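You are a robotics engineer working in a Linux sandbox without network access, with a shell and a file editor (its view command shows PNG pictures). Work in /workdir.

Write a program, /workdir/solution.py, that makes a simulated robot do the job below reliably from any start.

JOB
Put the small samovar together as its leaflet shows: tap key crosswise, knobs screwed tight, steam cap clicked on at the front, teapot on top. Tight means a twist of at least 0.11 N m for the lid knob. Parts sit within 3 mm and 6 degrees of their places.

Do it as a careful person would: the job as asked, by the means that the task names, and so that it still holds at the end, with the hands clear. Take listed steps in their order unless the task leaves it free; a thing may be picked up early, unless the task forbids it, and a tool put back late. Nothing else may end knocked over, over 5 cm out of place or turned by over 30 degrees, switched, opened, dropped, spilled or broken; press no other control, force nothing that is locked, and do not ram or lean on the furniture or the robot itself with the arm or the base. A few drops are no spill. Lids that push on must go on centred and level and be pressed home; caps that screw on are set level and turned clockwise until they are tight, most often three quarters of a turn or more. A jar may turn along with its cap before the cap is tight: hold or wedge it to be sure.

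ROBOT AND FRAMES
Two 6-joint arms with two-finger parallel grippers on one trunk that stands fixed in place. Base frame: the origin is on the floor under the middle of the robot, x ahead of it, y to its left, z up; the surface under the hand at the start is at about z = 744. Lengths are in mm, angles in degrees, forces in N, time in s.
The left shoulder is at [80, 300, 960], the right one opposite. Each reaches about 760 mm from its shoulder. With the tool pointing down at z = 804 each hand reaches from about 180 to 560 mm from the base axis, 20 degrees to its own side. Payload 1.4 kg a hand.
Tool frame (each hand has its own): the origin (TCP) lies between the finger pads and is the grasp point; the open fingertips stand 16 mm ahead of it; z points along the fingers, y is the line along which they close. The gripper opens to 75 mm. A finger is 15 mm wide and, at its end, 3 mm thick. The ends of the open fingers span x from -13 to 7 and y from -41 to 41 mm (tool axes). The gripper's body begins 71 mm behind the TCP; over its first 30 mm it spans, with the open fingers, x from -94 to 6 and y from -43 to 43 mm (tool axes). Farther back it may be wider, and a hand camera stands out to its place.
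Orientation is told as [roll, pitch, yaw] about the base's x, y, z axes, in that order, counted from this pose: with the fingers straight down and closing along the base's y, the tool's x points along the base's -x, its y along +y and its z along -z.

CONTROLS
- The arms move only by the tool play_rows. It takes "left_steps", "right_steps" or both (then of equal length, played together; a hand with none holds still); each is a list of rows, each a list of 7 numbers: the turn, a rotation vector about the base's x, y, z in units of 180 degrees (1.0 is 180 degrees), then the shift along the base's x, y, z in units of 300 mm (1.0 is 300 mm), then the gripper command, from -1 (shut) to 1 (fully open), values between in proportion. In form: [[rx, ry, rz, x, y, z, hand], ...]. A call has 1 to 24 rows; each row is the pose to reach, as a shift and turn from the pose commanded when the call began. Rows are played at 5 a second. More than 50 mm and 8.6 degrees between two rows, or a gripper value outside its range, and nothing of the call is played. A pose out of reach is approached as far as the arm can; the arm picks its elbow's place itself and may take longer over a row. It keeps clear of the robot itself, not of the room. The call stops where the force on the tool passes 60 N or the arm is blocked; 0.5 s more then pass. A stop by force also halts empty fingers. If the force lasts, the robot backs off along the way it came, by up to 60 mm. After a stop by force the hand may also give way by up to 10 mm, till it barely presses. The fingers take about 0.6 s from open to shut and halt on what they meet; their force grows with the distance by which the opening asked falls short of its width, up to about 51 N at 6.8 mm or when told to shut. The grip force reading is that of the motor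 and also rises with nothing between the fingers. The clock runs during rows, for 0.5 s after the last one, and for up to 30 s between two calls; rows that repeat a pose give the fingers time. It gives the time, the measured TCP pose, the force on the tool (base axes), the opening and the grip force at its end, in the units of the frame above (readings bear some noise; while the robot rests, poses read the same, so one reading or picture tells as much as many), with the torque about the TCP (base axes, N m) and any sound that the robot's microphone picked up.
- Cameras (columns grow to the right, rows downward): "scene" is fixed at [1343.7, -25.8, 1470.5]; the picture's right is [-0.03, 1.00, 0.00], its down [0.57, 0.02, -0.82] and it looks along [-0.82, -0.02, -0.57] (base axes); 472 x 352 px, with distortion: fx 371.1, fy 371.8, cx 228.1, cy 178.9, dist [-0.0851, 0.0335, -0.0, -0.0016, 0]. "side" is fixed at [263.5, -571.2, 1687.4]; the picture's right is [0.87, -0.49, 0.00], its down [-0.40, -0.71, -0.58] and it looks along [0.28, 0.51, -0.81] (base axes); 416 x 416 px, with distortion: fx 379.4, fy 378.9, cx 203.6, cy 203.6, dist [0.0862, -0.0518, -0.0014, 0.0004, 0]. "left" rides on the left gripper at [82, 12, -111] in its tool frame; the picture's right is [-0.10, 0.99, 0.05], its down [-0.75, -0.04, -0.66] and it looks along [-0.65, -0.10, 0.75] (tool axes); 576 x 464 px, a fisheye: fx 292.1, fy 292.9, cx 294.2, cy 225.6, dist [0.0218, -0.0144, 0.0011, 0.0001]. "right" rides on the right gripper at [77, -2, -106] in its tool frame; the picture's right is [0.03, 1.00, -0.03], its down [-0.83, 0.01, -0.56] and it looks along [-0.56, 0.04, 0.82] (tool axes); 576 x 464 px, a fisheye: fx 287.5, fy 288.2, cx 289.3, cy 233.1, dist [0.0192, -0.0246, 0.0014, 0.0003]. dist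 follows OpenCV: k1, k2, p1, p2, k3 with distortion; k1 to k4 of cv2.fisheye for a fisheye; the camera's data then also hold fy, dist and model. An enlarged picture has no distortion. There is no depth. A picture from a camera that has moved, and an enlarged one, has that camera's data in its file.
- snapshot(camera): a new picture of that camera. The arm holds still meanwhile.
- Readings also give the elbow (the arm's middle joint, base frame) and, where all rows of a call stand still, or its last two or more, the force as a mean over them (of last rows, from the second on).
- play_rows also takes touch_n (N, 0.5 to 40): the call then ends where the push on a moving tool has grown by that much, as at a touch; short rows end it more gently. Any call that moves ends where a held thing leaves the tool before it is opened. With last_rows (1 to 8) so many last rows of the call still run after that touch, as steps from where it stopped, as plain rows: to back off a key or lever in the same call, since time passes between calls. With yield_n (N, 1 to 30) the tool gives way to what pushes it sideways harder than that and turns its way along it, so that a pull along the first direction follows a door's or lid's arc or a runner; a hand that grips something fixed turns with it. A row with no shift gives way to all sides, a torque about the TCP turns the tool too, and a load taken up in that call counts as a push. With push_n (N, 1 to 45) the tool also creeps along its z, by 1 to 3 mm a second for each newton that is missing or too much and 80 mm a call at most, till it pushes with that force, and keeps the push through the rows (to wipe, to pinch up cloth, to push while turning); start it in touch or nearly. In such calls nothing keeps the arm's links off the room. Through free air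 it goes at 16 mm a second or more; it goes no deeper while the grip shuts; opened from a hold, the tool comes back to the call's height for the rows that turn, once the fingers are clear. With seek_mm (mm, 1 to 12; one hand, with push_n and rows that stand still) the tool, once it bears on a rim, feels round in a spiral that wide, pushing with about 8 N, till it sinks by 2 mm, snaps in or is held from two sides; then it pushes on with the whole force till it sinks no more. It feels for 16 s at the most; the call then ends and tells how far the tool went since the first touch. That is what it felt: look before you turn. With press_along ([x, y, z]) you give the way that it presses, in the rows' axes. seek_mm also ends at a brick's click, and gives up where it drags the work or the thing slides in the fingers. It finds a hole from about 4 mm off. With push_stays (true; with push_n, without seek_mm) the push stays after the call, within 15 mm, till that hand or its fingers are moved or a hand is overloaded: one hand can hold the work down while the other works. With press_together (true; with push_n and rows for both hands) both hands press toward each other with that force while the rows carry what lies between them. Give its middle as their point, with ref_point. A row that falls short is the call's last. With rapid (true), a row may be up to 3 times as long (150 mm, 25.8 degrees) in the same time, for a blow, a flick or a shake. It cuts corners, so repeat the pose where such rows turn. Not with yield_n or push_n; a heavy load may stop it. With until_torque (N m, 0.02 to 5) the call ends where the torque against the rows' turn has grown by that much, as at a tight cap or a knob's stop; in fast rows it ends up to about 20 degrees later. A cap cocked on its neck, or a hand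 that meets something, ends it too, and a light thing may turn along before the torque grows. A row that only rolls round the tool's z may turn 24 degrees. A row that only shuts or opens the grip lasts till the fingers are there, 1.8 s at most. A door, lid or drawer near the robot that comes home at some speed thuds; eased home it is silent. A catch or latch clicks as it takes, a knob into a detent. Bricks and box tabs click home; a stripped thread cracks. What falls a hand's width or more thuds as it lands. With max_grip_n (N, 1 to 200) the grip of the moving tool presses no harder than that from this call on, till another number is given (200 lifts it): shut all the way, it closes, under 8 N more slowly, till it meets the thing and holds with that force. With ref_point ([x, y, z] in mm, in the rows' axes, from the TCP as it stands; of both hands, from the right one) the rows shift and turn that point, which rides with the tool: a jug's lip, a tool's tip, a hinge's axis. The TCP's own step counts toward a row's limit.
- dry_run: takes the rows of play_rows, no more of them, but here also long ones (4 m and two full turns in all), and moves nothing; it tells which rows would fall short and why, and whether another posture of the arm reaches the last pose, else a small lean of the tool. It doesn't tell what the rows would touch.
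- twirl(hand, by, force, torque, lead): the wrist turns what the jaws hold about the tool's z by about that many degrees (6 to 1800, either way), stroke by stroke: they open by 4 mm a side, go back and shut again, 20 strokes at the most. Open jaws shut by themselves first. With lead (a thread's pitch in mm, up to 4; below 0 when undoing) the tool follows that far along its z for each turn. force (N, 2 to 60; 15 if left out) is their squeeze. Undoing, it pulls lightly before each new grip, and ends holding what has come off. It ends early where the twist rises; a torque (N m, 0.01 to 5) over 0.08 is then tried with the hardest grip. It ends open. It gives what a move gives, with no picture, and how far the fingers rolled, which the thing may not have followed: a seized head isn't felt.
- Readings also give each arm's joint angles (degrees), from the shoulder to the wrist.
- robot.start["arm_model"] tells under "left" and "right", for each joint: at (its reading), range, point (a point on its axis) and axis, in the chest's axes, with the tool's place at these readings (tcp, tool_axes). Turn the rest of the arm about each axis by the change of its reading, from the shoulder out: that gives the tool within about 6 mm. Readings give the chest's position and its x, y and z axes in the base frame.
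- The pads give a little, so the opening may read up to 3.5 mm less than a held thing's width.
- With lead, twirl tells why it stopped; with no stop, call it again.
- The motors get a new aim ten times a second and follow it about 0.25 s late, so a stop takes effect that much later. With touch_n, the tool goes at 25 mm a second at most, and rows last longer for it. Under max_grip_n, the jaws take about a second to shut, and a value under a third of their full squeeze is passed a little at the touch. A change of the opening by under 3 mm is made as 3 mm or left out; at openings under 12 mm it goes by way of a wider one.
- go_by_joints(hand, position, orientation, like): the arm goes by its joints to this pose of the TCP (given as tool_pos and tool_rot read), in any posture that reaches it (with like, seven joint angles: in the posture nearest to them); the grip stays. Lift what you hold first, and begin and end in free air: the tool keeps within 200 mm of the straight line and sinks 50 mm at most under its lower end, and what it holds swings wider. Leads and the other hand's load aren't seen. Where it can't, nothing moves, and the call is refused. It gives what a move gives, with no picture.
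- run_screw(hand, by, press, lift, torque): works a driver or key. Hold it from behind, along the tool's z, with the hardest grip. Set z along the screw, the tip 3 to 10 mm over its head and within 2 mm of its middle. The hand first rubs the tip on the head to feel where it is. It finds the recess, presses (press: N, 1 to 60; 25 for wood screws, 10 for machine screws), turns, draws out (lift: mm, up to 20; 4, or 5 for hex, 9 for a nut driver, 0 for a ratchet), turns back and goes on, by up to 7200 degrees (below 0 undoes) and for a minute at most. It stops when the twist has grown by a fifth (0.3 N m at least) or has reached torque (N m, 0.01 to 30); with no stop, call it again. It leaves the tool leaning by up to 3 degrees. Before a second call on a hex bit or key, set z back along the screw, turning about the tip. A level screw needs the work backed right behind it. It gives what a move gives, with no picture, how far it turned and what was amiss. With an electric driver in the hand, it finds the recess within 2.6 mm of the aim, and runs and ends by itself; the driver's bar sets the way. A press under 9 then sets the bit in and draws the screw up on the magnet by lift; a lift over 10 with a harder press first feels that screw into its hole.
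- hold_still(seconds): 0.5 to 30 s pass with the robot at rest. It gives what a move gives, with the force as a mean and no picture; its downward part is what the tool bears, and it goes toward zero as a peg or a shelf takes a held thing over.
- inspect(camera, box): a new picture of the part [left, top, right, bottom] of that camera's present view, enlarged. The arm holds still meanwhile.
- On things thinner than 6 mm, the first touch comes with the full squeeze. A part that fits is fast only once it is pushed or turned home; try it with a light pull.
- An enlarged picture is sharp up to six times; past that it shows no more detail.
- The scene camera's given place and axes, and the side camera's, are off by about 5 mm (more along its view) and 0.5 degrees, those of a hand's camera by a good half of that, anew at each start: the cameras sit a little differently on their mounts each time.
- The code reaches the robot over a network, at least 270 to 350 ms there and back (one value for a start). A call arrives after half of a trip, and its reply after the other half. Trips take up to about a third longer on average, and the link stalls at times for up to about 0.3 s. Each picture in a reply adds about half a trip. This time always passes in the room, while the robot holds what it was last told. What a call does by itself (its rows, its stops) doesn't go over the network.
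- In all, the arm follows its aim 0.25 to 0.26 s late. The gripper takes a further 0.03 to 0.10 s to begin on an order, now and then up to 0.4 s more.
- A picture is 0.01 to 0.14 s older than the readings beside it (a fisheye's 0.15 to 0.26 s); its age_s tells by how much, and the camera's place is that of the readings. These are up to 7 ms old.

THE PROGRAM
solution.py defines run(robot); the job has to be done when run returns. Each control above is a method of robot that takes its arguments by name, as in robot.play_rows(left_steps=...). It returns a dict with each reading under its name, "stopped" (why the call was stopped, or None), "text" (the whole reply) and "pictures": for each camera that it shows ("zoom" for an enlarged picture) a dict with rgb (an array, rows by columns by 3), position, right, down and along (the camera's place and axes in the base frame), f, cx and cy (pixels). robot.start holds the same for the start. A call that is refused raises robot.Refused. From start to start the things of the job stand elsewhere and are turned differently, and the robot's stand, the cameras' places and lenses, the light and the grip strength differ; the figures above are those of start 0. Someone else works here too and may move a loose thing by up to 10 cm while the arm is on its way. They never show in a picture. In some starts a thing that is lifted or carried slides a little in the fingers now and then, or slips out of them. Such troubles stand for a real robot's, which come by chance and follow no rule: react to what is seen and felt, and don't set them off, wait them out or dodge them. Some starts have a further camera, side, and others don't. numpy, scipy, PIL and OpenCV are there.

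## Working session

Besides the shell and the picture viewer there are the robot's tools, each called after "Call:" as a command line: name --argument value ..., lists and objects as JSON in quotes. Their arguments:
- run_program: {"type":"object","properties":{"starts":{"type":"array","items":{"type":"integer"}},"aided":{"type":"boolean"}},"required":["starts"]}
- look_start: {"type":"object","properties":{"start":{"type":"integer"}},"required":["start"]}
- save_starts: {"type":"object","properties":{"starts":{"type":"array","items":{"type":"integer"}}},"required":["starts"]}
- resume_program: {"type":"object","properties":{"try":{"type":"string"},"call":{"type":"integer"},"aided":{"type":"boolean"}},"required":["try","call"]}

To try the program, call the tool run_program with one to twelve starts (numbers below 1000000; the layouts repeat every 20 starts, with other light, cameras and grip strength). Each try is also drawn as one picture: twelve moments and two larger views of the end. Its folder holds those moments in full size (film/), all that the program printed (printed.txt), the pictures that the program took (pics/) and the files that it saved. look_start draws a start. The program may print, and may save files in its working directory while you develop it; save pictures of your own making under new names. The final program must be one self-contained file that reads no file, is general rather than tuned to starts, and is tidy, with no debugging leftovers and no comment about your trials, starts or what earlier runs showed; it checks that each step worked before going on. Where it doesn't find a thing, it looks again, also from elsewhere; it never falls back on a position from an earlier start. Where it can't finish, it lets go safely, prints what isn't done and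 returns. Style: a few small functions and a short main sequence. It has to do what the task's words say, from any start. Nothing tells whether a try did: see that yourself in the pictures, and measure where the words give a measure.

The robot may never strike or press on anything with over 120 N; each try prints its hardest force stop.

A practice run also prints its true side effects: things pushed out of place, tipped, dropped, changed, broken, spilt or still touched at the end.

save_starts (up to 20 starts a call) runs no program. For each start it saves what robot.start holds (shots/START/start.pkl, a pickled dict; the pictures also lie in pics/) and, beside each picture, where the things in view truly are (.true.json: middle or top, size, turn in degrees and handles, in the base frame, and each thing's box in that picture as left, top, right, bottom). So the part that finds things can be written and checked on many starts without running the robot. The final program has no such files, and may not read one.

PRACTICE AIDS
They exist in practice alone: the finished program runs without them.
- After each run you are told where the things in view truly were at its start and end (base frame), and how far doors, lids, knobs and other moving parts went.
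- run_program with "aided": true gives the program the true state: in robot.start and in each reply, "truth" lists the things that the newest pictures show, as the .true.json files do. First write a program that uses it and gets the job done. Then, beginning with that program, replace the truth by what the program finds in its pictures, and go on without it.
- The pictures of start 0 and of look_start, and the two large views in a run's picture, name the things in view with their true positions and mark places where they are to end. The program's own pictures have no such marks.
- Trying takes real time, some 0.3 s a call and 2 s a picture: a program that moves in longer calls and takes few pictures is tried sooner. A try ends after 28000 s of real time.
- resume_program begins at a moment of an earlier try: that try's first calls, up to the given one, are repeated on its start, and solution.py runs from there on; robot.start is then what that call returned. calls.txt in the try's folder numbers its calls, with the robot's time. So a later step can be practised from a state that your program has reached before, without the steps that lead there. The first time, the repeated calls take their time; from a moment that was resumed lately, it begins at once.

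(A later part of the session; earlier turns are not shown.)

```bash
cd /workdir && cat src/c_vision.py; cat dev/models.py; cat dev/params.json | head -c 3000; cat dev/rig.py dev/r1.py dev/r3.py dev/ed.py
```

```text
# ---------------------------------------------------------------- pictures

class Lens:
    """A camera's data: turns points in the camera's axes into pixels."""

    def __init__(self, data):
        u, _, v = np.linalg.svd(np.array([data["right"], data["down"], data["along"]], float).T)
        self.pose = pose(u @ v, data["position"])
        self.focal = np.array([data["f"], data.get("fy", data["f"])])
        self.middle = np.array([data["cx"], data["cy"]])
        self.size = np.array(data["rgb"].shape[1::-1])
        self.model, self.dist = data.get("model"), data.get("dist")

    def pixels(self, points):
        if self.model == "fisheye":
            r = norm(points[..., :2], axis=-1, keepdims=True) + 1e-9
            angle = np.arctan2(r, points[..., 2:])
            flat = points[..., :2] / r * angle * np.polyval([*self.dist[3::-1], 1], np.minimum(angle, 1.5) ** 2)
        else:
            flat = points[..., :2] / np.maximum(points[..., 2:], 1e-3)
            if self.model == "radial":
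                r2 = np.minimum((flat ** 2).sum(-1, keepdims=True), 1)
                flat = flat * (1 + self.dist[0] * r2 + self.dist[1] * r2 ** 2)
        return flat * self.focal + self.middle


class Picture(Lens):
    """An enlarged picture. Its pose is the camera's in the frame in which things are fitted."""

    def __init__(self, data):
        super().__init__(data)
        self.rgb = data["rgb"]
        self.blockers, self.riders = [], 0
        self._fields = {}

    def project(self, points):
        return self.pixels(apply(inv(self.pose), points))

    def move(self, change):
        """Moves the camera, and with it the first blockers, which ride on its hand."""
        self.pose = change @ self.pose
        self.blockers = [(shape, change @ T if k < self.riders else T) for k, (shape, T) in enumerate(self.blockers)]

    def rays(self, pixels):
        flat = (np.asarray(pixels, float) - self.middle) / self.focal
        return unit(np.concatenate([flat, np.ones_like(flat[..., :1])], -1)) @ self.pose[:3, :3].T

    def scale(self, point):
        """Pixels to the millimetre at a point."""
        return self.focal[0] / max(apply(inv(self.pose), point)[2], 1)

    @cached_property
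    def tones(self):
        return 20 * np.sqrt(self.rgb.astype(np.float32) + 12)

    @cached_property
    def smooth(self):
        return cv2.GaussianBlur(self.tones, (0, 0), 0.9)

    def field(self, step):
        """How clear an edge is at each pixel and which way it runs, as a doubled angle, in a picture step times smaller."""
        if step not in self._fields:
            small = cv2.GaussianBlur(self.tones, (0, 0), 0.5 + 0.6 * step)[::step, ::step]
            gx, gy = cv2.Sobel(small, -1, 1, 0) / 8, cv2.Sobel(small, -1, 0, 1) / 8
            xx, yy, xy = (cv2.GaussianBlur((a * b).sum(2), (0, 0), 0.6) for a, b in ((gx, gx), (gy, gy), (gx, gy)))
            around = cv2.dilate(xx + yy, np.ones((5, 5), np.uint8))
            self._fields[step] = np.dstack([xx - yy, 2 * xy]) / (0.6 * (xx + yy) + 0.4 * around + 12)[..., None]
        return self._fields[step]


def outline(picture, shape, T, count=300):
    """About count evenly spread points on the lines of a shape that show in a picture, and the lines' directions."""
    eye = apply(inv(T), picture.pose[:3, 3])
    e = shape.edges
    view = eye - (e[:, :3] + e[:, 3:6]) / 2
    faces = ((e[:, 6:9] * view).sum(1) > 0).astype(int) + ((e[:, 9:12] * view).sum(1) > 0)
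    rows = np.flatnonzero(np.where(faces == 2, e[:, 13], (faces == 1) * e[:, 12]))
    ends = picture.project(apply(T, e[rows, :6].reshape(-1, 2, 3)))
    length = norm(np.diff(np.clip(ends, -20, picture.size + 20), axis=1)[:, 0], axis=1)
    length *= ((ends.max(1) > 0) & (ends.min(1) < picture.size)).all(1)
    total = np.cumsum(length)
    if not len(total) or total[-1] < 10:
        return np.zeros((0, 3)), np.zeros((0, 3))
    marks = np.arange(0.5, total[-1], max(total[-1] / count / 1.5, 2.0))
    k = np.searchsorted(total, marks)
    a, b = e[rows[k], :3], e[rows[k], 3:6]
    points = b + (a - b) * ((total[k] - marks) / length[k])[:, None]
    pixels = picture.project(apply(T, points))
    keep = ((pixels > 3) & (pixels < picture.size - 4)).all(1)
    for other, place in [(shape, T), *picture.blockers]:
        if keep.any():
            keep[keep] = ~other.hides(apply(inv(place) @ T, points[keep]), apply(inv(place), picture.pose[:3, 3]))
    return points[keep], unit(b - a)[keep]


def normals(picture, T, points, ways):
    """Where outline points lie in a picture, and the outline's normals there."""
    pixels = picture.project(apply(T, points))
    along = unit(picture.project(apply(T, points + 0.1 * ways)) - pixels)
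    return pixels, along[:, ::-1] * [1, -1]


def edges_across(picture, pixels, across, reach):
    """The offsets along each normal, and at each offset how clear an edge peaks there and just where."""
    offsets = np.arange(-reach - 2, reach + 3)
    grid = (pixels[:, None] + offsets[:, None] * across[:, None]).astype(np.float32)
    along = (across[:, None, ::-1] * [1, -1]).astype(np.float32)
    strips = [cv2.remap(picture.smooth, grid + s * along, None, cv2.INTER_LINEAR, borderMode=cv2.BORDER_REPLICATE)
              for s in (-2, 0, 2)]
    strip = sum(strips) / 3
    slope = norm(strip[:, 2:] - strip[:, :-2], axis=2) / 2
    sideways = norm(strips[2] - strips[0], axis=2)[:, 2:-2] / 4
    before, peak, after = slope[:, :-2], slope[:, 1:-1], slope[:, 2:]
    clear = peak ** 2 / (peak ** 2 + 6 + 6 * sideways ** 2) * ((peak >= before) & (peak > after) & (peak > 1))
    return offsets[2:-2] + 0.5 * (after - before) / np.maximum(2 * peak - before - after, 1e-3) * (clear > 0), clear


def slopes(picture, T, points, pixels, across):
    """By how many pixels each part of a step would move the outline points along their normals."""
    world = apply(T, points)
    slope = np.stack([((picture.project(world + 0.01 * e) - pixels) * across).sum(1) / 0.01 for e in np.eye(3)], 1)
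    return np.c_[slope, np.radians(np.cross(world - T[:3, 3], slope))]


def trust_in(clear, off, width):
    return clear / (1 + (off / width) ** 2) ** 2


def pull(picture, T, points, ways, width):
    """For each outline point: how far off its likeliest edge lies, how far to trust that, and how a step would move it."""
    pixels, across = normals(picture, T, points, ways)
    offsets, clear = edges_across(picture, pixels, across, int(2.5 * width) + 1)
    likely = trust_in(clear, offsets, width)
    best = np.arange(len(points)), likely.argmax(1)
    return offsets[best], likely[best], slopes(picture, T, points, pixels, across)


class Fit:
    """A fitted pose, how well the outline matches (0 to 1), how many points it has and how closely they fix the pose."""

    def __init__(self, T, match=0.0, points=0, information=np.zeros((6, 6))):
        self.pose, self.match, self.points, self.information = T, match, points, information


def firmness(spread):
    return np.diag(1 / np.square(spread)) if np.ndim(spread) == 1 else np.linalg.inv(spread)


def explore(pictures, shape, T, prior, spread, scatter):
    """The best of many quick fits that begin at poses round T, with outlines scattered by about so many pixels."""
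    reach, stiffness, tables = int(6 * scatter) + 4, firmness(spread), []
    for picture in pictures:
        points, ways = outline(picture, shape, T, 320 // len(pictures))
        if len(points) > 5:
            pixels, across = normals(picture, T, points, ways)
            tables.append((*edges_across(picture, pixels, across, reach), slopes(picture, T, points, pixels, across)))
    if not tables:
        return T
    offsets, clear, slope = map(np.concatenate, zip(*tables))
    each, grid, squares = np.arange(len(slope)), np.arange(-reach, reach + 1), slope[:, :, None] * slope[:, None]
    steps = np.random.default_rng(0).multivariate_normal(np.zeros(6), np.linalg.inv(squares.mean(0) / scatter ** 2 + stiffness), 120)
    steps *= np.linspace(0, 1, len(steps))[:, None] ** 0.3
    for width in np.geomspace(0.7 * scatter + 0.6, 1.3, 3):
        likeliest = (clear[:, None] * np.float32(trust_in(1, grid - grid[:, None], width))).argmax(2)
        for _ in range(3):
            at = steps @ slope.T
            edge = each, likeliest[each, np.clip(np.round(at).astype(int) + reach, 0, 2 * reach)]
            off, strain = offsets[edge] - at, gap(T, prior) - steps
            trust = trust_in(clear[edge], off, width)
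            weight = trust / (2.5 * width) ** 2
            steps += np.linalg.solve(np.tensordot(weight, squares, 1) + stiffness, ((weight * off) @ slope + strain @ stiffness)[..., None])[..., 0]
    return moved(T, steps[(trust.mean(1) - 0.003 * (strain @ stiffness * strain).sum(1)).argmax()])


def refine(pictures, shape, T, prior, spread, widths=(4, 2.5, 1.5, 1.0), count=300):
    """Moves a pose till the shape's outline lies on the pictures' edges; spread tells how far prior may be off."""
    stiffness = firmness(spread)
    for width in widths:
        lines = [(p, *outline(p, shape, T, count)) for p in pictures]
        lines = [line for line in lines if len(line[1]) > 5]
        if not lines:
            return Fit(T)
        for _ in range(4):
            off, trust, slope = map(np.concatenate, zip(*(pull(p, T, points, ways, width) for p, points, ways in lines)))
            weighted = slope.T * trust / (2.5 * width) ** 2
            information = weighted @ slope
            T = moved(T, np.linalg.solve(information + stiffness, weighted @ off + stiffness @ gap(T, prior)))
    return Fit(T, trust.mean(), len(trust), information)


def slide(picture, shape, T, reach, grain):
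    """Slides a shape's outline over a picture by up to reach mm, in steps of about grain mm.

    Gives the score of every shift, and a function that tells which pixel the shape's centre has after a shift.
    """
    centre = apply(T, shape.centre)
    step = int(np.clip(round(grain * picture.scale(centre)), 1, 8))
    r = int(np.clip(reach * picture.scale(centre), step, picture.size.max()) / step)
    points, ways = outline(picture, shape, T, 110)
    scores = np.zeros((2 * r + 1, 2 * r + 1), np.float32)
    if len(points) > 12:
        pixels, across = normals(picture, T, points, ways)
        field = picture.field(step)
        first, second = (np.pad(field[..., k], r + 1) for k in (0, 1))
        for (u, v), (x, y) in zip(np.round(pixels / step).astype(int) + 1, across.astype(np.float32)):
            window = slice(v, v + 2 * r + 1), slice(u, u + 2 * r + 1)
            scores += first[window] * (x * x - y * y) + second[window] * (2 * x * y)
        scores /= len(points) + 8
    return scores, picture.project(centre) + step * (np.moveaxis(np.indices(scores.shape)[::-1], 0, -1) - r)


def peaks(scores, count):
    """The places of the highest local maxima."""
    rows, columns = np.nonzero((scores >= cv2.dilate(scores, np.ones((5, 5), np.uint8))) & (scores > 0))
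    order = np.argsort(-scores[rows, columns])[:count]
    return list(zip(rows[order], columns[order]))


def best_turn(picture, shape, T, turns):
    """Turns a pose about its own axis, within a range, till the shape's marks lie on the picture's edges."""
    def score(turn):
        points, ways = outline(picture, shape.marks, T @ spin(turn), 70)
        return pull(picture, T @ spin(turn), points, ways, 2.5)[1].sum() / (len(points) + 10) if len(points) else 0

    def merit(U):
        points, ways = outline(picture, shape.marks, U, 3000)
        favour = 1.25 if abs(gap(T, U)[5]) < 6 else 1
        return favour * (pull(picture, U, points, ways, 1.0)[1] - 0.15).sum() if len(points) else 0

    step = np.clip(np.degrees(4 / picture.scale(T[:3, 3]) / shape.radius), 0.8, 3)
    angles = np.arange(-turns, turns, step)
    tops = [T @ spin(angles[k]) for _, k in peaks(np.array([[score(a) for a in angles]], np.float32), 10 if turns > 30 else 4)]
    return max([refine([picture], shape, U, U, [2, 2, 2, 1, 1, 2], (2, 1.2)).pose for U in [T] + tops], key=merit)


def candidates(picture, shape, guesses, reach, level):
    """Poses near the guessed ones at which the outline may lie, each with its guess, the likeliest first.

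    With level, they keep the guesses' heights; else their distances from the camera.
    """
    found, eye = [], picture.pose[:3, 3]
    for T in guesses:
        scores, pixels = slide(picture, shape, T, reach, shape.radius / 40)
        line = apply(T, shape.centre) - eye
        for place in peaks(scores, 3):
            ray = picture.rays(pixels[place])
            turn = swing(line, ray)
            change = shift(*(ray * line[2] / ray[2] - line)) if level else pose(turn, eye - turn @ eye)
            found.append((scores[place], change @ T, change @ T if level else T))
    found.sort(key=lambda f: -f[0])
    return [(start, guess) for score, start, guess in found if score > 0.5 * found[0][0]]


def locate(pictures, shape, starts, spread, turns=0, merit=lambda fit: fit.match * fit.points / (fit.points + 10)):
    """The best fit of a shape from some candidates; spread gives how far a guess may be off."""
    fits = [(refine(pictures[:1], shape.core if turns > 30 else shape, start, guess, spread(guess), (5, 3, 2), 160), guess)
            for start, guess in starts]
    if not fits:
        return Fit(np.eye(4))
    best, guess = max(fits, key=lambda f: merit(f[0]))
    scatter = np.clip(0.02 * shape.radius * pictures[0].scale(best.pose[:3, 3]), 1.5, 5)
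    T = rough = explore(pictures[:1], shape.core if turns > 30 else shape, best.pose, guess, spread(guess), scatter)
    if shape.marks and turns:
        T = best_turn(pictures[0], shape, rough, turns)
        guess = guess @ spin(gap(rough, T)[5])
    T = explore(pictures, shape, T, guess, spread(guess), max(scatter / 2, 1.5))
    return refine(pictures, shape, T, guess, spread(guess), (1.5, 1.0), 400)


def fit_near(picture, shape, guesses, reach, spread, turns=0, grain=0.05):
    """The best fit of a shape within reach of any guessed pose; grain is the share by which its distance is varied."""
    line = apply(guesses[0], shape.centre) - picture.pose[:3, 3]
    count = int(0.7 * reach / (grain * norm(line)))
    guesses = [shift(*(grain * k * line)) @ T for T in guesses for k in range(-count, count + 1)]
    starts = candidates(picture, shape.core if turns > 30 else shape, guesses, reach, level=False)
    return locate([picture], shape, starts[:6], lambda _: spread, turns)


def enlarge(robot, camera, lens, point, radius):
    """An enlarged picture of a ball, whose middle is given in the camera's axes."""
    sideways = unit(np.cross([0, 1, 0], point))
    rim = lens.pixels(point + radius * np.array([sideways, -sideways, *np.outer([1, -1], unit(np.cross(point, sideways)))]))
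    half = np.clip((rim.max(0) - rim.min(0)) / 2, lens.size.min() / 14, lens.size.min() * 0.4)
    middle = np.clip((rim.max(0) + rim.min(0)) / 2, half, lens.size - half)
    corners = np.round(np.r_[middle - half, middle + half]).astype(int).tolist()
< truncated lines 288-346 >
...own='samovar crown',pot='spotted teapot',potlid='spotted teapot lid',body='small samovar')
def true_poses(n,t,shape):
    c=np.array(t['centre'],float)
    if t.get('tilt',0)<3:
        R=rot(t['yaw']*UP); off={'body':[0,-29.5,0],'pot':[-1.5,0,0]}.get(n,[0,0,0]); p=c-R@off; p[2]=t['foot_top_z'][0]
        return [pose(R,p)]
    o=[]
    for a in range(0,360,15):
        for r in ([0] if n!='key' else [0,90]):
            R=rot(a*UP)@rot([0,t['tilt'],0])@rot(r*UP); o.append(pose(R,c-R@shape.centre))
    return o
def draw(pic,items,crop=None,size=480):
    k=size/max(pic.rgb.shape[:2]); im=cv2.resize(pic.rgb,None,fx=k,fy=k,interpolation=cv2.INTER_AREA if k<1 else cv2.INTER_CUBIC)
    for shape,T in items:
        P,W=outline(pic,shape,T,350)
        if not len(P): continue
        off,tr,_=pull(pic,T,P,W,1.0)
        for q,t in zip(pic.project(apply(T,P)),tr):
            cv2.circle(im,tuple(int(x) for x in np.round(((q+.5)*k-.5)*16)),14,(0,255,0) if t>.3 else (255,0,255),-1,cv2.LINE_AA,4)
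    return im
P0['fingers']=dict(za=15.5,xa=4.5,ba=-5,ta=2.5, zb=-9,xb=6.6,bb=-29,tb=6,ib=1, xc=6.8,bc=-47,tc=12,ic=3, xd=7,td=20.5)
def fingers(p,opening=75):
    L=[(p.za,p.xa,p.ba,p.ta,0),(p.zb,p.xb,p.bb,p.tb,p.ib),(-28,p.xc,p.bc,p.tc,p.ic),(-52,p.xd,-88,p.td,8)]
    S=[]
    for s in(-1,1):
        for a,b in zip(L,L[1:]):
            S.append(Hull([(x,s*(opening/2+y),z) for z,x0,x1,t,i in(a,b) for x,y in((x0,0),(x0,t),(x1,t),(x1,i))]))
    sh=Shape(*S,bulk=[box((-94,7),(-opening/2-21,opening/2+21),(-66,-53))]); e=sh.edges
    keep=(abs(e[:,2]-e[:,5])>1)|(e[:,2]>p.za-.1)
    keep&=np.einsum('ij,ij->i',e[:,6:9],e[:,9:12])<.95
    sh.edges=e[keep]
    return sh
def build(n,p,*a): return globals()[n](NS(**p),*a)
def blockers(e):
    if e['cam'] not in HANDS: return []
    h=e['cam']; T=pose(Rotation.from_euler('xyz',e['st'][h+'_tool_rot'],degrees=True).as_matrix()@np.diag([-1.,1,-1]),e['st'][h+'_tool_pos'])
    return [(build('fingers',params()['fingers'],e['st'][h+'_opening']),T)]

P0['board']=dict(X=105,Y=135,w=6,rx=51,ry=-89,R=16.4,rc=7.5,rb=6.3)
def board(p,ring=0):
    S=[box((-p.X,p.X),(-p.Y,p.Y),(0,9)),*[box((s*p.X,s*(p.X-p.w)),(-p.Y,p.Y),(8,12)) for s in(-1,1)]]
    if ring: S.append(Lathe([(p.rb,8,0),(p.R,8,0),(p.R,30),(p.rc,30),(p.rb,28.8)],(p.rx,p.ry,0),sides=32))
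    return Shape(*S)
def joint(p,which):
    d=vars(p); L,B=(f(NS(**{k[2:]:v for k,v in d.items() if k[:2]==c})) for f,c in((lid,'l.'),(body,'b.')))
    if which=='lid': return L
    if which=='body': return B
    if which=='covered': return Shape(*B.plain,marks=B.marked,bulk=[Placed(s,shift(z=d['l.seat'])) for s in L.solids])
    return Shape(*L.plain,*[Placed(s,shift(z=-d['l.seat'])) for s in B.plain],marks=L.marked)
P0['lid'].update(seat=145.5,sc=1.,sr2=2.,vr2=4.3,vc=1.2)
P0['lid'].update(R2=70.3,zm1=11.5,zm2=13.2); P0['body'].update(Rl=69.3,zl=146.8,Rt=70.3,bl=1.6)
{"fingers": {"za": 15.5, "xa": 4.209, "ba": -7.432, "ta": 2.923, "zb": -14.02, "xb": 6.6, "bb": -31.652, "tb": 6.361, "ib": 0.499, "xc": 6.8, "bc": -47.0, "tc": 11.959, "ic": 3.0, "xd": 7.0, "td": 21.642}, "body": {"zt": 151.852, "R": 70.32, "Ri": 63.447, "zr": 147.0, "Rw": 70.28, "rb3": 69.674, "zb3": 85.933, "rb2": 61.733, "zb2": 65.429, "rb1": 45.108, "zb1": 50.675, "zn1": 43.0, "rn": 26.852, "zn0": 30.366, "rf": 45.185, "zp": 18.542, "zf": 17.665, "rc": 19.146, "zc": 199.0, "rct": 17.195, "zct": 195.906, "rcd": 15.861, "hw": 54.012, "zp0": 11.655, "ty": 102.007, "tr": 11.429, "tz": 85.565, "tz1": 61.537, "tr1": 8.728, "tz0": 56.055, "thc": 6.912, "th": 6.339, "thz": 84.407, "pz": 72.79, "pr": 5.793, "cr": 6.752, "cy": 87.032, "sy": 129.701, "sr": 4.533, "sz": 49.335, "dy": 117.673, "dr": 5.154, "hx": 98.214, "hz": 136.035, "hr": 7.11, "hl": 24.918, "ba": 108.031, "bb": 137.521, "Rb": 71.311, "bw": 0.803, "zi": 84.0, "fx": 46.0, "fr": 10.5, "Rl": 68.387, "zl": 146.762, "Rt": 70.312, "bl": 1.628}, "knob": {"r0": 8.471, "z1": 12.004, "r1": 11.47, "z2": 16.995, "z3": 31.04, "r2": 6.992, "z4": 35.062, "rb": 3.899, "z5": 35.896, "rh": 3.298, "rc": 4.336}, "cap": {"r": 9.464, "z1": 13.983, "r2": 3.134, "z2":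 18.946}, "key": {"r0": 4.198, "z0": 3.186, "r1": 5.904, "z1": 19.92, "rc": 9.367, "z2": 23.112, "rn": 3.648, "t": 3.012, "zb": 23.857, "xa": 14.831, "za": 37.423, "xb": 16.336, "zc": 41.692, "xc": 13.159, "zd": 52.448, "ze": 57.569, "hx": 7.271, "hz": 42.131, "hz2": 49.8, "hr": 2.988}, "lid": {"R": 70.3, "z1": 6.0, "z2": 8.945, "zm": 12.5, "rg": 33.473, "rg2": 32.318, "zg2": 13.939, "zg": 14.042, "rc": 24.383, "zc": 13.912, "zt": 30.857, "ri": 21.45, "rb": 20.036, "sx": 52.77, "sr": 2.798, "sz": 22.949, "vy": 47.832, "vr": 5.359, "vz": 20.863, "vh": 2.872, "seat": 145.85, "sc": 1.382, "sr2": 1.995, "vr2": 4.464, "vc": 0.903, "R2": 70.285, "zm1": 10.866, "zm2": 13.498}, "crown": {"r0": 24.701, "z1": 15.969, "R": 36.072, "z2": 28.82, "zt": 37.949, "ra": 32.472, "rb": 30.452, "zb": 35.846, "zl": 31.018, "rl": 26.495, "rm": 21.543, "zm": 17.034, "ri": 21.383, "zi": 15.858}, "pot": {"zb": 16.512, "zc": 25.399, "zd": 35.544, "ze": 42.082, "r0": 28.096, "z0": 8.006, "ra": 26.772, "rb": 35.972, "rc": 39.502, "rd": 37.152, "re": 34.377, "zn": 49.292, "rn": 23.525, "zt": 60.888, "rr": 21.972, "ri": 19.348, "rs": 38.608, "zs": 29.866, "ss": 5.737, "hx1": 29.046, "hz1": 46.047, "hx2": 48.495, "hz2": 50.185, "hx3": 57.847, "hz3": 44.858, "hx4": 58.351, "hz4": 29.802, "hx5": 47.865, "hz5": 20.833, "hx6": 33.742, "hz6": 17.818, "hr": 3.73, "sx1": 34.455, "sz1": 22.2, "sx2": 51.133, "sz2": 30.085, "sx3": 54.813, "sz3": 42.259, "sx4": 58.339, "sz4": 54.938, "sr1": 6.053, "sr2": 4.869, "sr3": 4.276, "sr4": 3.498, "ea": 39.42, "eb": 27.349, "ez": 27.696, "zr": 59.576, "r2": 22.614, "z1": 8.088}, "potlid": {"r0": 19.223, "z1": 7.201, "R": 23.517, "z2": 9.239, "zm": 13.567, "rk0": 5.576, "zk0": 15.851, "rk": 7.43, "zk1": 23.792, "zk2": 27.174, "rk3": 3.947, "zt": 30

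# ================================================================ development rig
import os, pickle, time, traceback
from proxy import Proxy
np.set_printoptions(precision=1, suppress=True, linewidth=200)
cv2.setNumThreads(1)
TN={'samovar':'small samovar','lid board':'samovar lid board','lid':'small samovar lid','crown':'samovar crown','teapot':'spotted teapot','teapot lid':'spotted teapot lid','lid knob 1':'lid knob','lid knob 2':'lid knob'}
class Rig: pass
RIG=Rig(); RIG.last=None; RIG.depth=0
def log(*a):
    with open('trace.txt','a') as f: print('%3d'%RIG.robot.n,'  '*RIG.depth,*a,file=f)
def fmt(v): return '['+' '.join('%.1f'%x for x in v)+']'
def true_of(thing,T):
    L=[t for t in (RIG.robot.truth or []) if t['name']==TN.get(thing.name,thing.name)]
    c=apply(T,thing.shape.centre)
    return min(L,key=lambda t:norm(t['centre']-c)) if L else None
def err(thing,T):
    t=true_of(thing,T)
    if t is None: return ''
    return 'err%s yaw%.0f tilt%.0f/%.0f'%(fmt(apply(T,thing.shape.centre)-t['centre']),wrap(heading(T[:,0])-t['yaw'],thing.period) if thing.period else 0,angle_between(T[:3,2],UP),t['tilt'])
def wrapped(name,after):
    f=globals()[name]
    def g(*a,**k):
        RIG.depth+=1
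        try: r=f(*a,**k)
        finally: RIG.depth-=1
        after(r,*a,**k); return r
    globals()[name]=g
def save_fit(tag,name,fit):
    if RIG.last is None: return
    pics,shape,T=RIG.last; os.makedirs('fits',exist_ok=True)
    im=np.hstack([cv2.resize(M.draw(p,[(shape,T)],size=480),(480,480)) for p in pics]).copy()
    cv2.putText(im,'%d %s %s %.2f'%(RIG.robot.n,tag,name,fit.match),(4,16),0,.55,(255,255,0),2)
    cv2.imwrite('fits/%03d_%s_%s.jpg'%(RIG.robot.n,tag,name.replace(' ','')),im[...,::-1])
def _refine(r,pics,shape,*a,**k): RIG.last=([copy.copy(p) for p in pics],shape,r.pose)
wrapped('refine',_refine)
def _see(r,bench,arm,thing,*a,**k):
    log('see',arm.hand[0],thing.name,'%.2f/%d'%(r.match,r.points),'off',fmt(arm.offset),'slack',fmt(arm.slack[2:]),err(thing,thing.pose)); save_fit('see',thing.name,r)
    RIG.robot.note(dict(call='see',n=RIG.robot.n,thing=thing.name,hand=arm.hand,match=r.match,rel=inv(RIG.last[0][0].pose)@RIG.last[2],tool=arm.pose,read=arm.read,mount=arm.mount,pose=thing.pose))
wrapped('see',_see)
def _held(r,bench,arm,*a,**k):
    t=arm.held; T=arm.pose@arm.hold; h=arm.hold
    log('held',t.name,'%.2f/%d'%(r.match,r.points),'hold',fmt(apply(h,t.shape.centre)),'axis',fmt(100*h[:3,2]),'to goal',fmt(np.r_[apply(inv(t.goal),T[:3,3]),rotvec(swing(UP,T[:3,2]))[:2],wrap(heading(T[:,0])-heading(t.goal[:,0]),t.period) if t.period else 0])); save_fit('held',t.name,r)
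    RIG.robot.note(dict(call='held',n=RIG.robot.n,thing=t.name,hand=arm.hand,match=r.match,rel=inv(RIG.last[0][0].pose)@RIG.last[2],tool=arm.pose,read=arm.read,mount=arm.mount,pose=T))
wrapped('see_held',_held)
wrapped('find',lambda r,b,t,*a,**k:log('find',t.name,'%.2f'%r.match,err(t,r.pose)))
wrapped('find_samovar',lambda r,b:log('samovar',err(b.body,b.body.pose),'level %.1f'%b.level))
wrapped('find_board',lambda r,b,t,s:log(t.name,err(t,t.pose)))
wrapped('plan',lambda m,b,t:log('plan',t.name,m.arm.hand,'lean',m.lean,'w',m.width,'cost %.1f'%m.cost,'stopover'*(m.stopover is not None)))
_play=Arm.play
def play(s,aims,**o):
    steps=[gap(s.aim,T) for T in aims]
    try: r=_play(s,aims,**o)
    except Trouble as e: log('TROUBLE',e,s.reply['stopped']); raise
    R=s.reply; h=s.hand
    extra=[l for l in R['text'].split('\n') if l and not l.startswith(('time_s','left','right','chest'))]
    if RIG.quiet and not extra: return r
    log('play',h[0],len(steps),fmt(steps[-1]),o or '','g%.0f'%s.grip,'-> open %.1f'%s.opening,'F',fmt(R[h+'_force']),'Mz %.2f'%R[h+'_moment'][2],*extra); return r
Arm.play=play
RIG.quiet=0
def quiet(name):
    f=getattr(Arm,name)
    def g(s,T,*a,**k):
        RIG.quiet+=1; n=RIG.robot.n
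        try: r=f(s,T,*a,**k)
        finally: RIG.quiet-=1
        log(name,s.hand[0],'x%d'%(RIG.robot.n-n),'left',fmt(gap(s.pose,T)),'sag',fmt(s.sag[:3]),'' if r is True else r if r is False else '%.1f'%r); return r
    setattr(Arm,name,g)
quiet('settle'); quiet('lower')
_creep=Arm.creep
def creep(s,*path,push=None,**k):
    if push is None: return _creep(s,*path,**k)
    RIG.quiet+=push is not None
    try: _creep(s,*path,push=push,**k)
    finally: RIG.quiet-=push is not None
    if push is not None: log('push',fmt(gap(path[-1],s.pose)[[0,1,2,5]]),'F',fmt(s.reply[s.hand+'_force']),'Mz',s.reply[s.hand+'_moment'][2],truths(TN.get(s.held.name,s.held.name) if s.held else 'steam cap','small samovar lid','small samovar',near=s.pose[:3,3]))
Arm.creep=creep
ARM_KEYS='sag aim width offset slack doubt mount told_mount hold grip knows_errors finger_match'.split()
def state(b):
    return dict(n=RIG.robot.n,level=b.level,sounds=list(b.sounds),things={t.name:{k:getattr(t,k) for k in('pose','seated','sure','done','turned','last_near','tight')} for t in(b.body,*b.boards,*b.parts)},
           arms=[{**{k:getattr(a,k) for k in ARM_KEYS},'read':a.read,'opening':a.opening,'held':a.held and a.held.name} for a in b.arms])
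def restore(b,d):
    b.level=d['level']; b.sounds[:]=d.get('sounds',[]); N={t.name:t for t in(b.body,*b.boards,*b.parts)}
    for n,v in d['things'].items(): N[n].__dict__.update(v)
    for a,v in zip(b.arms,d['arms']): a.__dict__.update(v); a.held=N.get(v['held'])
    return N
def checkpoint(b,tag,**extra):
    pickle.dump(dict(state(b),start=RIG.start,extra=extra),open('cp_%03d.pkl'%RIG.robot.n,'wb')); log('=== checkpoint',tag)
def cased(name):
    f=globals()[name]
    def g(b,arm,*a,**k):
        s=state(b); r=f(b,arm,*a,**k)
        RIG.robot.note(dict(call='case',fn=name,hand=arm.hand,args=[x.name if isinstance(x,Thing) else x for x in a],kw=k,before=s,after=state(b),match=r.match)); return r
    globals()[name]=g
cased('see'); cased('see_held')
def begin(robot,resume=None):
    RIG.robot=robot=Proxy(robot); RIG.start={'pictures':robot.start['pictures']} if not resume else None
    if not resume: return Bench(robot),None
    d=pickle.load(open(resume,'rb')); RIG.start=d['start']; robot.n=d['n']
    now=robot.hold_still(seconds=0.5); robot.start={**now,**d['start']}
    Arm.find_fingers=lambda s:None
    b=Bench(robot); restore(b,d)
    return b,d['extra']
def truths(*names,near=np.zeros(3)):
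    L=[min(c,key=lambda t:norm(t['centre']-near)) for n in names for c in [[t for t in RIG.robot.truth or [] if t['name']==n]] if c]
    return ' | '.join('%d %d %d y%d t%d'%(*t['centre'],t['yaw'],t['tilt']) for t in L)

def _mis(r,b,arm,t,*a,**k):
    log('MISFIT',t.name,fmt([*gap(t.goal,t.pose)[:3],r]),'true',truths(TN.get(t.name,t.name),near=t.centre),'/',truths(TN.get(t.parent.name,t.parent.name)),'/',truths('small samovar'))
wrapped('misfit',_mis)
for _n in('plan_turn','plan_press','plan_strokes','plan_sweep'): wrapped(_n,lambda m,b,t,_n=_n,**k:log(_n,t.name,m.arm.hand,'lean',m.lean,'cost %.1f'%m.cost,getattr(m,'sweep','')))
wrapped('find_nearby',lambda r,b,a,t,*x:(log('nearby',t.name,r,r and err(t,t.pose)),save_fit('near',t.name,Fit(None,r))))
wrapped('straighten',lambda r,b,t,a:log('STRAIGHTENED',t.name,'%.1f'%a))
wrapped('screw_tight',lambda r,b,t:log('TIGHT',t.name,t.turned))
wrapped('withdraw',lambda r,b,a:log('withdrawn',a.hand))
wrapped('survey',lambda r,b:checkpoint(b,'survey'))
wrapped('seat',lambda r,b,t:checkpoint(b,t.name+' seated'))
wrapped('persist',lambda r,b,t:(checkpoint(b,t.name+' done'),log('time',RIG.robot.st['time_s'],'real %d'%(time.time()-RIG.t0),'cpu %d'%time.process_time())))
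RIG.t0=time.time()
_print=print
def print(*a,**k):
    _print(*a,**k)
    if not k: log('PRINT',*a)
_install=install
def install(b,t):
    if t.failures>RIG.patience: t.failures=99; raise Trouble('enough')
    _install(b,t)
RIG.patience=3
def trial(robot,names=None,resume=None):
    b,_=begin(robot,resume)
    try:
        if not resume:
            for a in b.arms: make_way(a)
            survey(b)
        for t in b.parts:
            if not names or t.name in names: persist(b,t)
    except (Trouble,robot.Refused) as e: print('Giving up',e)
    except Exception: log(traceback.format_exc()); raise
    finish(b)
def run(robot):
    trial(robot)
def run(robot):
    b,_=begin(robot,'/workdir/runs/033_start62/cp_303.pkl'); k=b.knobs[0]; m=plan_strokes(b,k); a=m.arm; RIG.quiet=1
    take_hold(a,k,k.pose@m.grasp,m.width); start=a.pose
    def show(T,*t): _print(*t,fmt(gap(T,a.pose)[[0,1,2,5]]),'F',fmt(a.reply['right_force']),a.reply['right_moment'],truths('small samovar lid','small samovar',near=a.pose[:3,3]).replace(' t0',''))
    rad=unit((b.body.pose[:3,3]-k.centre)*[1,1,0]); tan=np.cross(rad,UP)
    for P,r,t in [(18,0,0),(18,2,0),(18,4,0),(18,6,0),(18,2,0),(18,2,2),(18,2,4),(18,2,0),(18,2,-2),(18,2,-4)]:
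        a.creep(start,push=-P*UP+r*rad+t*tan); show(start,P,r,t)
def sub(p,a,b):
    p='/workdir/'+p; s=open(p).read(); assert a in s,(p,a[:60]); open(p,'w').write(s.replace(a,b))
def between(p,a,b,new):
    p='/workdir/'+p; s=open(p).read(); i=s.index(a); j=s.index(b,i+1) if b else len(s); open(p,'w').write(s[:i]+new+s[j:])
```

```bash
cd /workdir && sed -n 1,62p dev/models.py | cut -c1-420; tail -c 420 dev/params.json; echo; tail -3 src/c_vision.py; cat tools/tr.sh; cat dev/t_plan.py
```

```text
import sys; sys.path.insert(0,'/workdir/dev')
from core import *
import json
P0=dict(
 knob=dict(r0=8.5,z1=12,r1=11.72,z2=16.5,z3=30.5,r2=7.2,z4=34.2,rb=4,z5=34.8,rh=3.1,rc=4.1),
 cap=dict(r=9.37,z1=14,r2=2,z2=18.75),
 key=dict(r0=3.8,z0=3.5,r1=5.7,z1=20,rc=9.3,z2=23.5,rn=4,t=3.1,zb=25.5,xa=14,za=37,xb=16.2,zc=42,xc=13.3,zd=52.5,ze=57.8,hx=7.3,hz=42.3,hz2=50,hr=3),
 lid=dict(R=70.3,z1=6,z2=8.5,zm=12.5,rg=33,rg2=32.2,zg2=14.2,zg=14.5,rc=23.5,zc=14.6,zt=32,ri=21.3,rb=19.9,sx=51.5,sr=2.9,sz=23.5,vy=48,vr=5.5,vz=21,vh=3),
 crown=dict(r0=26,z1=17,R=36,z2=28,zt=38,ra=32.5,rb=30.5,zb=36,zl=31.5,rl=27,rm=21.5,zm=17,ri=20,zi=15.5),
 pot=dict(zb=15,zc=25,zd=35,ze=44,r0=28,z0=7,ra=26,rb=34.5,rc=38.3,rd=37.5,re=32.5,zn=50,rn=23.4,zt=60,rr=21.2,ri=19,rs=38.3,zs=27,ss=6.3,
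          hx1=28,hz1=48,hx2=45,hz2=51,hx3=56,hz3=44,hx4=57,hz4=28,hx5=49,hz5=19,hx6=34,hz6=18,hr=4,sx1=35,sz1=22,sx2=51,sz2=28,sx3=57,sz3=42,sx4=61,sz4=55,sr1=7.5,sr2=5.5,sr3=4.2,sr4=3),
 potlid=dict(r0=18.3,z1=7,R=23.4,z2=9.3,zm=13.5,rk0=5,zk0=16,rk=7.5,zk1=23,zk2=26.5,rk3=4,zt=30),
 body=dict(zt=150,R=72.5,Ri=66,zr=143,Rw=71.5,rb3=70,rb2=63,rb1=47,zn1=43,rn=27,zn0=30,rf=46,zp=17,rc=19,zc=199,rct=17.5,rcd=16,hw=54,zp0=12,
           ty=100,tr=11.5,tz=85,tz1=57,tr1=9,tz0=52,thc=7,th=6,pz=71,pr=6.5,sy=127,sr=4.5,sz=48,hx=97.5,hz=138,hr=8,hl=28,zb1=135,zb2=103),
)
def knob(p): return Shape(Lathe([(0,11),(p.rh,11,0),(p.rh,1),(p.rc,0),(p.r0,0),(p.r0,p.z1,1),(p.r1,p.z2,0),(p.r1,p.z3),(p.r2,p.z4),(p.rb,p.z4,0),(p.rb,p.z5),(0,p.z5)]))
def cap(p): return Shape(Lathe([(0,0),(p.r,0),(p.r,p.z1),(p.r2,p.z2,0),(0,p.z2)]))
def key(p):
    side=[(p.xa,p.za),(p.xb,p.zc),(p.xc,p.zd)]
    poly=[(0,p.zb),(0,p.ze)]+side+[(-x,z) for x,z in side]
    return Shape(Lathe([(0,0),(p.r0,0),(p.r1,p.z0,0),(p.r1,p.z1),(p.rc,p.z1),(p.rc,p.z2),(p.rn,p.z2),(p.rn,p.zb+4,0),(0,p.zb+4)]),
                 Hull([(x,y,z) for x,z in poly for y in (-p.t,p.t)]))
def lid(p):
    return Shape(Lathe([(p.rb,p.zc-3,0),(62,5,0),(62,0,0),(65,0),(65,p.z1,0),(p.R,p.z1),(p.R2,p.z2),(61,p.zm1,0),(48,p.zm2,0),(p.rg,p.zg,1),(p.rg2,p.zg2,1),(p.rc,p.zc,0),(p.rc,p.zt),(p.ri,p.zt),(p.rb,p.zt-1.4)],sides=64),
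      marks=[*[Lathe([(0,11),(p.sr,11,0),(p.sr,p.sz-p.sc,0),(p.sr2,p.sz),(0,p.sz)],(s*p.sx,0,0),sides=20) for s in(-1,1)],
      Lathe([(0,12),(p.vr,12,0),(p.vr,p.vz-p.vc,0),(p.vr2,p.vz,1),(p.vh,p.vz,1),(0,p.vz)],(0,-p.vy,0),sides=24)])
def crown(p): return Shape(Lathe([(p.ri,0),(p.r0,0),(p.r0,p.z1),(p.R,p.z2),(p.R,p.zt),(p.ra,p.zt),(p.rb,p.zb),(p.rb,p.zl,0),(p.rl,p.zl),(p.rm,p.zm),(p.ri,p.zi,1)],sides=48))
P0['pot'].update(ea=38.5,eb=27.5,ez=27.5,zr=58.5,r2=22.5,z1=8.)
def pot(p):
    spots=[]
    for k in range(10):
        a=np.radians(36*k); d=np.array([np.cos(a),np.sin(a),0]); spots.append(Lathe([(0,-1),(p.ss,0,1),(0,0.3)],d*p.rs+p.zs*UP,d,16))
    a0,a1=np.arcsin((p.z1-p.ez)/p.eb),np.arccos(p.rn/p.ea)
    belly=[(p.ea*np.cos(a),p.ez+p.eb*np.sin(a),int(a==a1)) for a in np.linspace(a0,a1,9)]
    return Shape(Lathe([(0,0),(p.r0,0),(p.r0,p.z0,1),*belly,(p.rn,p.zr,1),(p.r2,p.zt,0),(p.rr,p.zt,1),(p.ri,p.zt-.8,1),(p.ri,48,None),(0,48)],sides=48),marks=[*spots,
      *tube([(getattr(p,f'hx{i}'),0,getattr(p,f'hz{i}'),p.hr) for i in range(1,7)]),*tube([(-getattr(p,f'sx{i}'),0,getattr(p,f'sz{i}'),getattr(p,f'sr{i}')) for i in range(1,5)])])
def potlid(p): return Shape(Lathe([(0,0),(p.r0,0),(p.r0,p.z1),(p.R,p.z1),(p.R,p.z2),(14,p.zm,0),(p.rk0,p.zk0,1),(p.rk,p.zk1,1),(p.rk,p.zk2),(p.rk3,p.zt),(0,p.zt)]))
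P0['body']=dict(zt=150,R=72.5,Ri=66,zr=143,Rw=70.5,rb3=69,zb3=88,rb2=62,zb2=66,rb1=46,zb1=50,zn1=43,rn=26,zn0=32,rf=46,zp=17,zf=19,rc=19,zc=199.2,rct=17.5,zct=197,rcd=16,hw=54,zp0=12,
   ty=100,tr=11.4,tz=85,tz1=59,tr1=9,tz0=55,thc=7.2,th=6,thz=84,pz=73,pr=6,cr=7.1,cy=84,sy=128,sr=4.7,sz=51,dy=116.5,dr=5.8,hx=97.3,hz=138,hr=8.2,hl=28,ba=103,bb=134,Rb=72,bw=1.2,zi=84,fx=46,fr=10.5)
def body(p):
    band=lambda z:[(p.Rw,z-p.bl-.8,0),(p.Rb,z-p.bl,1),(p.Rb,z,1),(p.Rw,z+p.bw,1)]
    bend=[(0,-p.dy-(p.sy-p.dy)*np.sin(a),p.pz-(p.sy-p.dy)*(1-np.cos(a)),p.sr) for a in np.radians([0,30,60,90])]
    return Shape(Lathe([(0,p.zp-1),(p.rf,p.zp-1,0),(p.rf,p.zf),(p.rn+4,p.zn0-5,0),(p.rn,p.zn0,1),(p.rn,p.zn1,1),(p.rb1,p.zb1,0),(p.rb2,p.zb2,0),(p.rb3,p.zb3,0),*band(p.ba),*band(p.bb),(p.Rl,p.zl,1),(p.Rt,p.zt),(p.Ri,p.zt),(p.Ri,p.zi+15,0),(50,p.zi,0),(0,p.zi)],sides=64),
      Lathe([(0,79),(p.rc,79,0),(p.rc,p.zct,0),(p.rct,p.zc),(p.rcd,p.zc,1),(0,p.zc)]),
      marks=[box((-p.hw,p.hw),(-p.hw,p.hw),(p.zp0,p.zp)),
      Lathe([(0,p.tz0),(p.tr1,p.tz0),(p.tr1,p.tz1,0),(p.tr,p.tz1),(p.tr,p.tz),(p.thc,p.tz),(p.th,p.thz),(p.th,62,0),(0,62)],(0,-p.ty,0)),
      rod((0,-58,p.pz),(0,-p.cy-1,p.pz),p.pr,ends=0),rod((0,-p.cy,p.pz),(0,-p.ty+8,p.pz),p.cr),rod((0,-p.ty-8,p.pz),(0,-p.dy,p.pz),p.dr),
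      *tube(bend),Lathe([(0,p.sz),(p.sr,p.sz),(p.sr,bend[-1][2],0),(0,bend[-1][2])],(0,-p.sy,0),sides=24),
      *[rod((s*p.hx,-p.hl,p.hz),(s*p.hx,p.hl,p.hz),p.hr) for s in(-1,1)]])
from types import SimpleNamespace as NS
def params():
    P={k:dict(v) for k,v in P0.items()}
    if os.path.exists('/workdir/dev/params.json'):
        for k,v in json.load(open('/workdir/dev/params.json')).items():
            if k in P: P[k].update({a:b for a,b in v.items() if a in P[k]})
    return P
def build(n,p): return globals()[n](NS(**p))
NAME=dict(knob='lid knob',cap='steam cap',key='tap key',lid='small samovar lid',crown='samovar crown',pot='spotted teapot',potlid='spotted teapot lid',body='small samovar')
def true_poses(n,t,shape):
    c=np.array(t['centre'],float)
    if t.get('tilt',0)<3:
        R=rot(t['yaw']*UP); off={'body':[0,-29.5,0],'pot':[-1.5,0,0]}.get(n,[0,0,0]); p=c-R@off; p[2]=t['foot_top_z'][0]
, "sz1": 22.2, "sx2": 51.133, "sz2": 30.085, "sx3": 54.813, "sz3": 42.259, "sx4": 58.339, "sz4": 54.938, "sr1": 6.053, "sr2": 4.869, "sr3": 4.276, "sr4": 3.498, "ea": 39.42, "eb": 27.349, "ez": 27.696, "zr": 59.576, "r2": 22.614, "z1": 8.088}, "potlid": {"r0": 19.223, "z1": 7.201, "R": 23.517, "z2": 9.239, "zm": 13.567, "rk0": 5.576, "zk0": 15.851, "rk": 7.43, "zk1": 23.792, "zk2": 27.174, "rk3": 3.947, "zt": 30.28}}
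    middle = np.clip((rim.max(0) + rim.min(0)) / 2, half, lens.size - half)
    corners = np.round(np.r_[middle - half, middle + half]).astype(int).tolist()
    return Picture(robot.inspect(camera=camera, box=corners)["pictures"]["zoom"])
#!/bin/bash
# tr.sh run from to [grep]
awk -v a=$2 -v b=$3 '$1>=a && $1<=b' /workdir/runs/${1/_/_start}/trace.txt | grep -E "${4:-.}" | sed 's/  */ /g; s/ slack \[[^]]*\]//; s/ sag \[[^]]*\]//; s/ t0//g' | cut -c1-${5:-170}
import os; os.environ['OPENBLAS_NUM_THREADS']='1'
import sys; sys.path.insert(0,'/workdir/dev'); sys.path.insert(0,'/workdir')
import solution as S, numpy as np, time, glob, pickle
from truth import truth
from t_find import Fake, TN
S.Arm.find_fingers=lambda s:None
def bench_from_truth(i,seed=0):
    b=S.Bench(Fake(i)); rng=np.random.default_rng(seed+i); T={}
    for j in range(i%20,60,20):
        for k,v in truth(j).items():
            if len(v)>len(T.get(k,[])): T[k]=v
    T.update({k:v for k,v in truth(i).items() if len(v)>=len(T[k])})
    b.level=T['small samovar'][0]['foot_top_z'][0]
    for th in [b.body,*b.boards,*b.parts]:
        if TN.get(th.name,th.name) not in T: continue
        L=T[TN.get(th.name,th.name)]; t=L[-1 if th is b.knobs[1] else 0]; c=np.array(t['centre'],float)
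        if t['tilt']<5:
            R=S.rot(t['yaw']*S.UP); p=c-R@(th.shape.centre*[1,1,0]); p[2]=b.level+(t['foot_top_z'][0]-b.level>5)*9
        else:
            R=S.rot(rng.uniform(0,360)*S.UP)@S.rot([t['tilt'],0,0]); p=c-R@th.shape.centre
            p[2]+=b.floor(c)-(th.shape.corners@R[2]+p[2]).min()
        th.pose=S.pose(R,p)
    return b
if __name__=='__main__':
  for i in range(int(sys.argv[1]),20,2):
    b=bench_from_truth(i); t0=time.time(); o=''
    for th in b.parts:
        if th.pose is None: continue
        o+=th.name[-5:].strip()+':'
        for k in range(3):
            m=S.plan(b,th)
            if m.cost>50: o+='FAIL'; break
            o+=f"{m.arm.hand[0]}{m.lean:.0f}{'n'*int(m.width==47)}/{m.cost:.0f}"+('>' if m.stopover is not None else '')
            if m.stopover is None: break
            th.pose=m.stopover
        o+=' '; th.pose=th.goal; th.seated=True
    print(i,o,'%.0fs'%(time.time()-t0),flush=True)
```

```bash
cd /workdir && for r in 61 62 64 70 71 74 80 85 87 88 89 92 93; do [ -d runs/033_start$r ] && { echo "== $r"; tools/tr.sh 033_$r 0 9999 'PRINT|TROUBLE' 140; }; done
```

```text
== 61
211 PRINT lid knob 1: the fingers have missed it
379 PRINT lid knob 2: no grasp is in reach
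381 TROUBLE the left arm has stopped short: out of reach None
382 TROUBLE the left arm has stopped short: out of reach None
398 PRINT lid knob 2: it is not where it was
399 TROUBLE the left arm has stopped short: out of reach None
400 TROUBLE the left arm has stopped short: out of reach None
424 PRINT lid knob 2: it is not where it was
447 PRINT lid knob 2: it is not where it was
464 PRINT lid knob 2: enough
464 PRINT Giving up enough
464 PRINT Not done: lid knob 2, steam cap, crown, teapot, teapot lid
== 62
362 PRINT lid knob 1: the lid is not where it was
364 TROUBLE the right arm has stopped short: out of reach None
365 TROUBLE the right arm has stopped short: out of reach None
833 PRINT The samovar is put together.
== 64
494 PRINT steam cap: it is not to be seen on its seat
509 PRINT steam cap: it is not to be seen on its seat
532 PRINT steam cap: it is not where it was
551 PRINT steam cap: it is not where it was
565 PRINT steam cap: enough
565 PRINT Giving up enough
565 PRINT Not done: steam cap, crown, teapot, teapot lid
== 71
589 TROUBLE it has slipped out of the fingers stopped in row 5 (right hand): the held thing left the tool; the commanded pose is now the mea
589 PRINT teapot: it has slipped out of the fingers
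715 PRINT The samovar is put together.
== 74
189 PRINT lid knob 1: it is not to be seen from close by
547 TROUBLE the right arm has stopped short: stopped in row 9 (right hand): the force on the tool passed its limit at 60 N (the readings are
547 PRINT lid knob 2: the right arm has stopped short: stopped in row 9 (right hand): the force on the tool passed its limit at 60 N (the re
727 TROUBLE it has slipped out of the fingers stopped in row 7 (right hand): the held thing left the tool; the commanded pose is now the mea
727 PRINT teapot: it has slipped out of the fingers
803 PRINT The samovar is put together.
== 80
 64 PRINT lid: no grasp is in reach
 65 TROUBLE the left arm has stopped short: out of reach None
 66 TROUBLE the left arm has stopped short: out of reach None
 77 PRINT lid: no grasp is in reach
 87 PRINT lid: no grasp is in reach
 97 PRINT lid: no grasp is in reach
107 PRINT lid: enough
107 PRINT Giving up enough
107 PRINT Not done: lid, lid knob 1, lid knob 2, steam cap, crown, teapot, teapot lid
== 85
131 TROUBLE it has slipped out of the fingers stopped in row 1 (right hand): the held thing left the tool; the commanded pose is now the mea
131 PRINT lid: it has slipped out of the fingers
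812 TROUBLE the right arm has stopped short: out of reach None
813 TROUBLE the right arm has stopped short: out of reach None
814 PRINT The samovar is put together.
== 87
 36 PRINT tap key: the samovar is not where it was
630 PRINT The samovar is put together.
== 88
559 TROUBLE the right arm has stopped short: stopped in row 11 (right hand): the force on the tool passed its limit at 60 N (the readings ar
559 PRINT lid knob 2: the right arm has stopped short: stopped in row 11 (right hand): the force on the tool passed its limit at 60 N (the r
900 PRINT steam cap: it does not sit straight
902 TROUBLE the right arm has stopped short: out of reach None
903 TROUBLE the right arm has stopped short: out of reach None
1183 PRINT The samovar is put together.
== 89
446 TROUBLE the right arm has stopped short: stopped in row 5 (right hand): the arm was blocked (forearm on something outside); the commande
446 PRINT steam cap: the right arm has stopped short: stopped in row 5 (right hand): the arm was blocked (forearm on something outside); the
461 TROUBLE the right arm has stopped short: stopped in row 4 (right hand): the arm was blocked; the commanded pose is now the measured one 
461 PRINT steam cap: the right arm has stopped short: stopped in row 4 (right hand): the arm was blocked; the commanded pose is now the meas
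482 PRINT steam cap: the fingers have met something
501 TROUBLE the right arm has stopped short: stopped in row 15 (right hand): the arm was blocked (forearm on something outside); the command
501 PRINT steam cap: the right arm has stopped short: stopped in row 15 (right hand): the arm was blocked (forearm on something outside); th
513 PRINT steam cap: enough
513 PRINT Giving up enough
513 PRINT Not done: steam cap, crown, teapot, teapot lid
== 92
822 TROUBLE the right arm has stopped short: out of reach None
823 TROUBLE the right arm has stopped short: out of reach None
824 PRINT The samovar is put together.
== 93
482 PRINT steam cap: it has not clicked on
536 PRINT steam cap: it has not clicked on
538 TROUBLE the left arm has stopped short: out of reach None
539 TROUBLE the left arm has stopped short: out of reach None
722 PRINT The samovar is put together.
```

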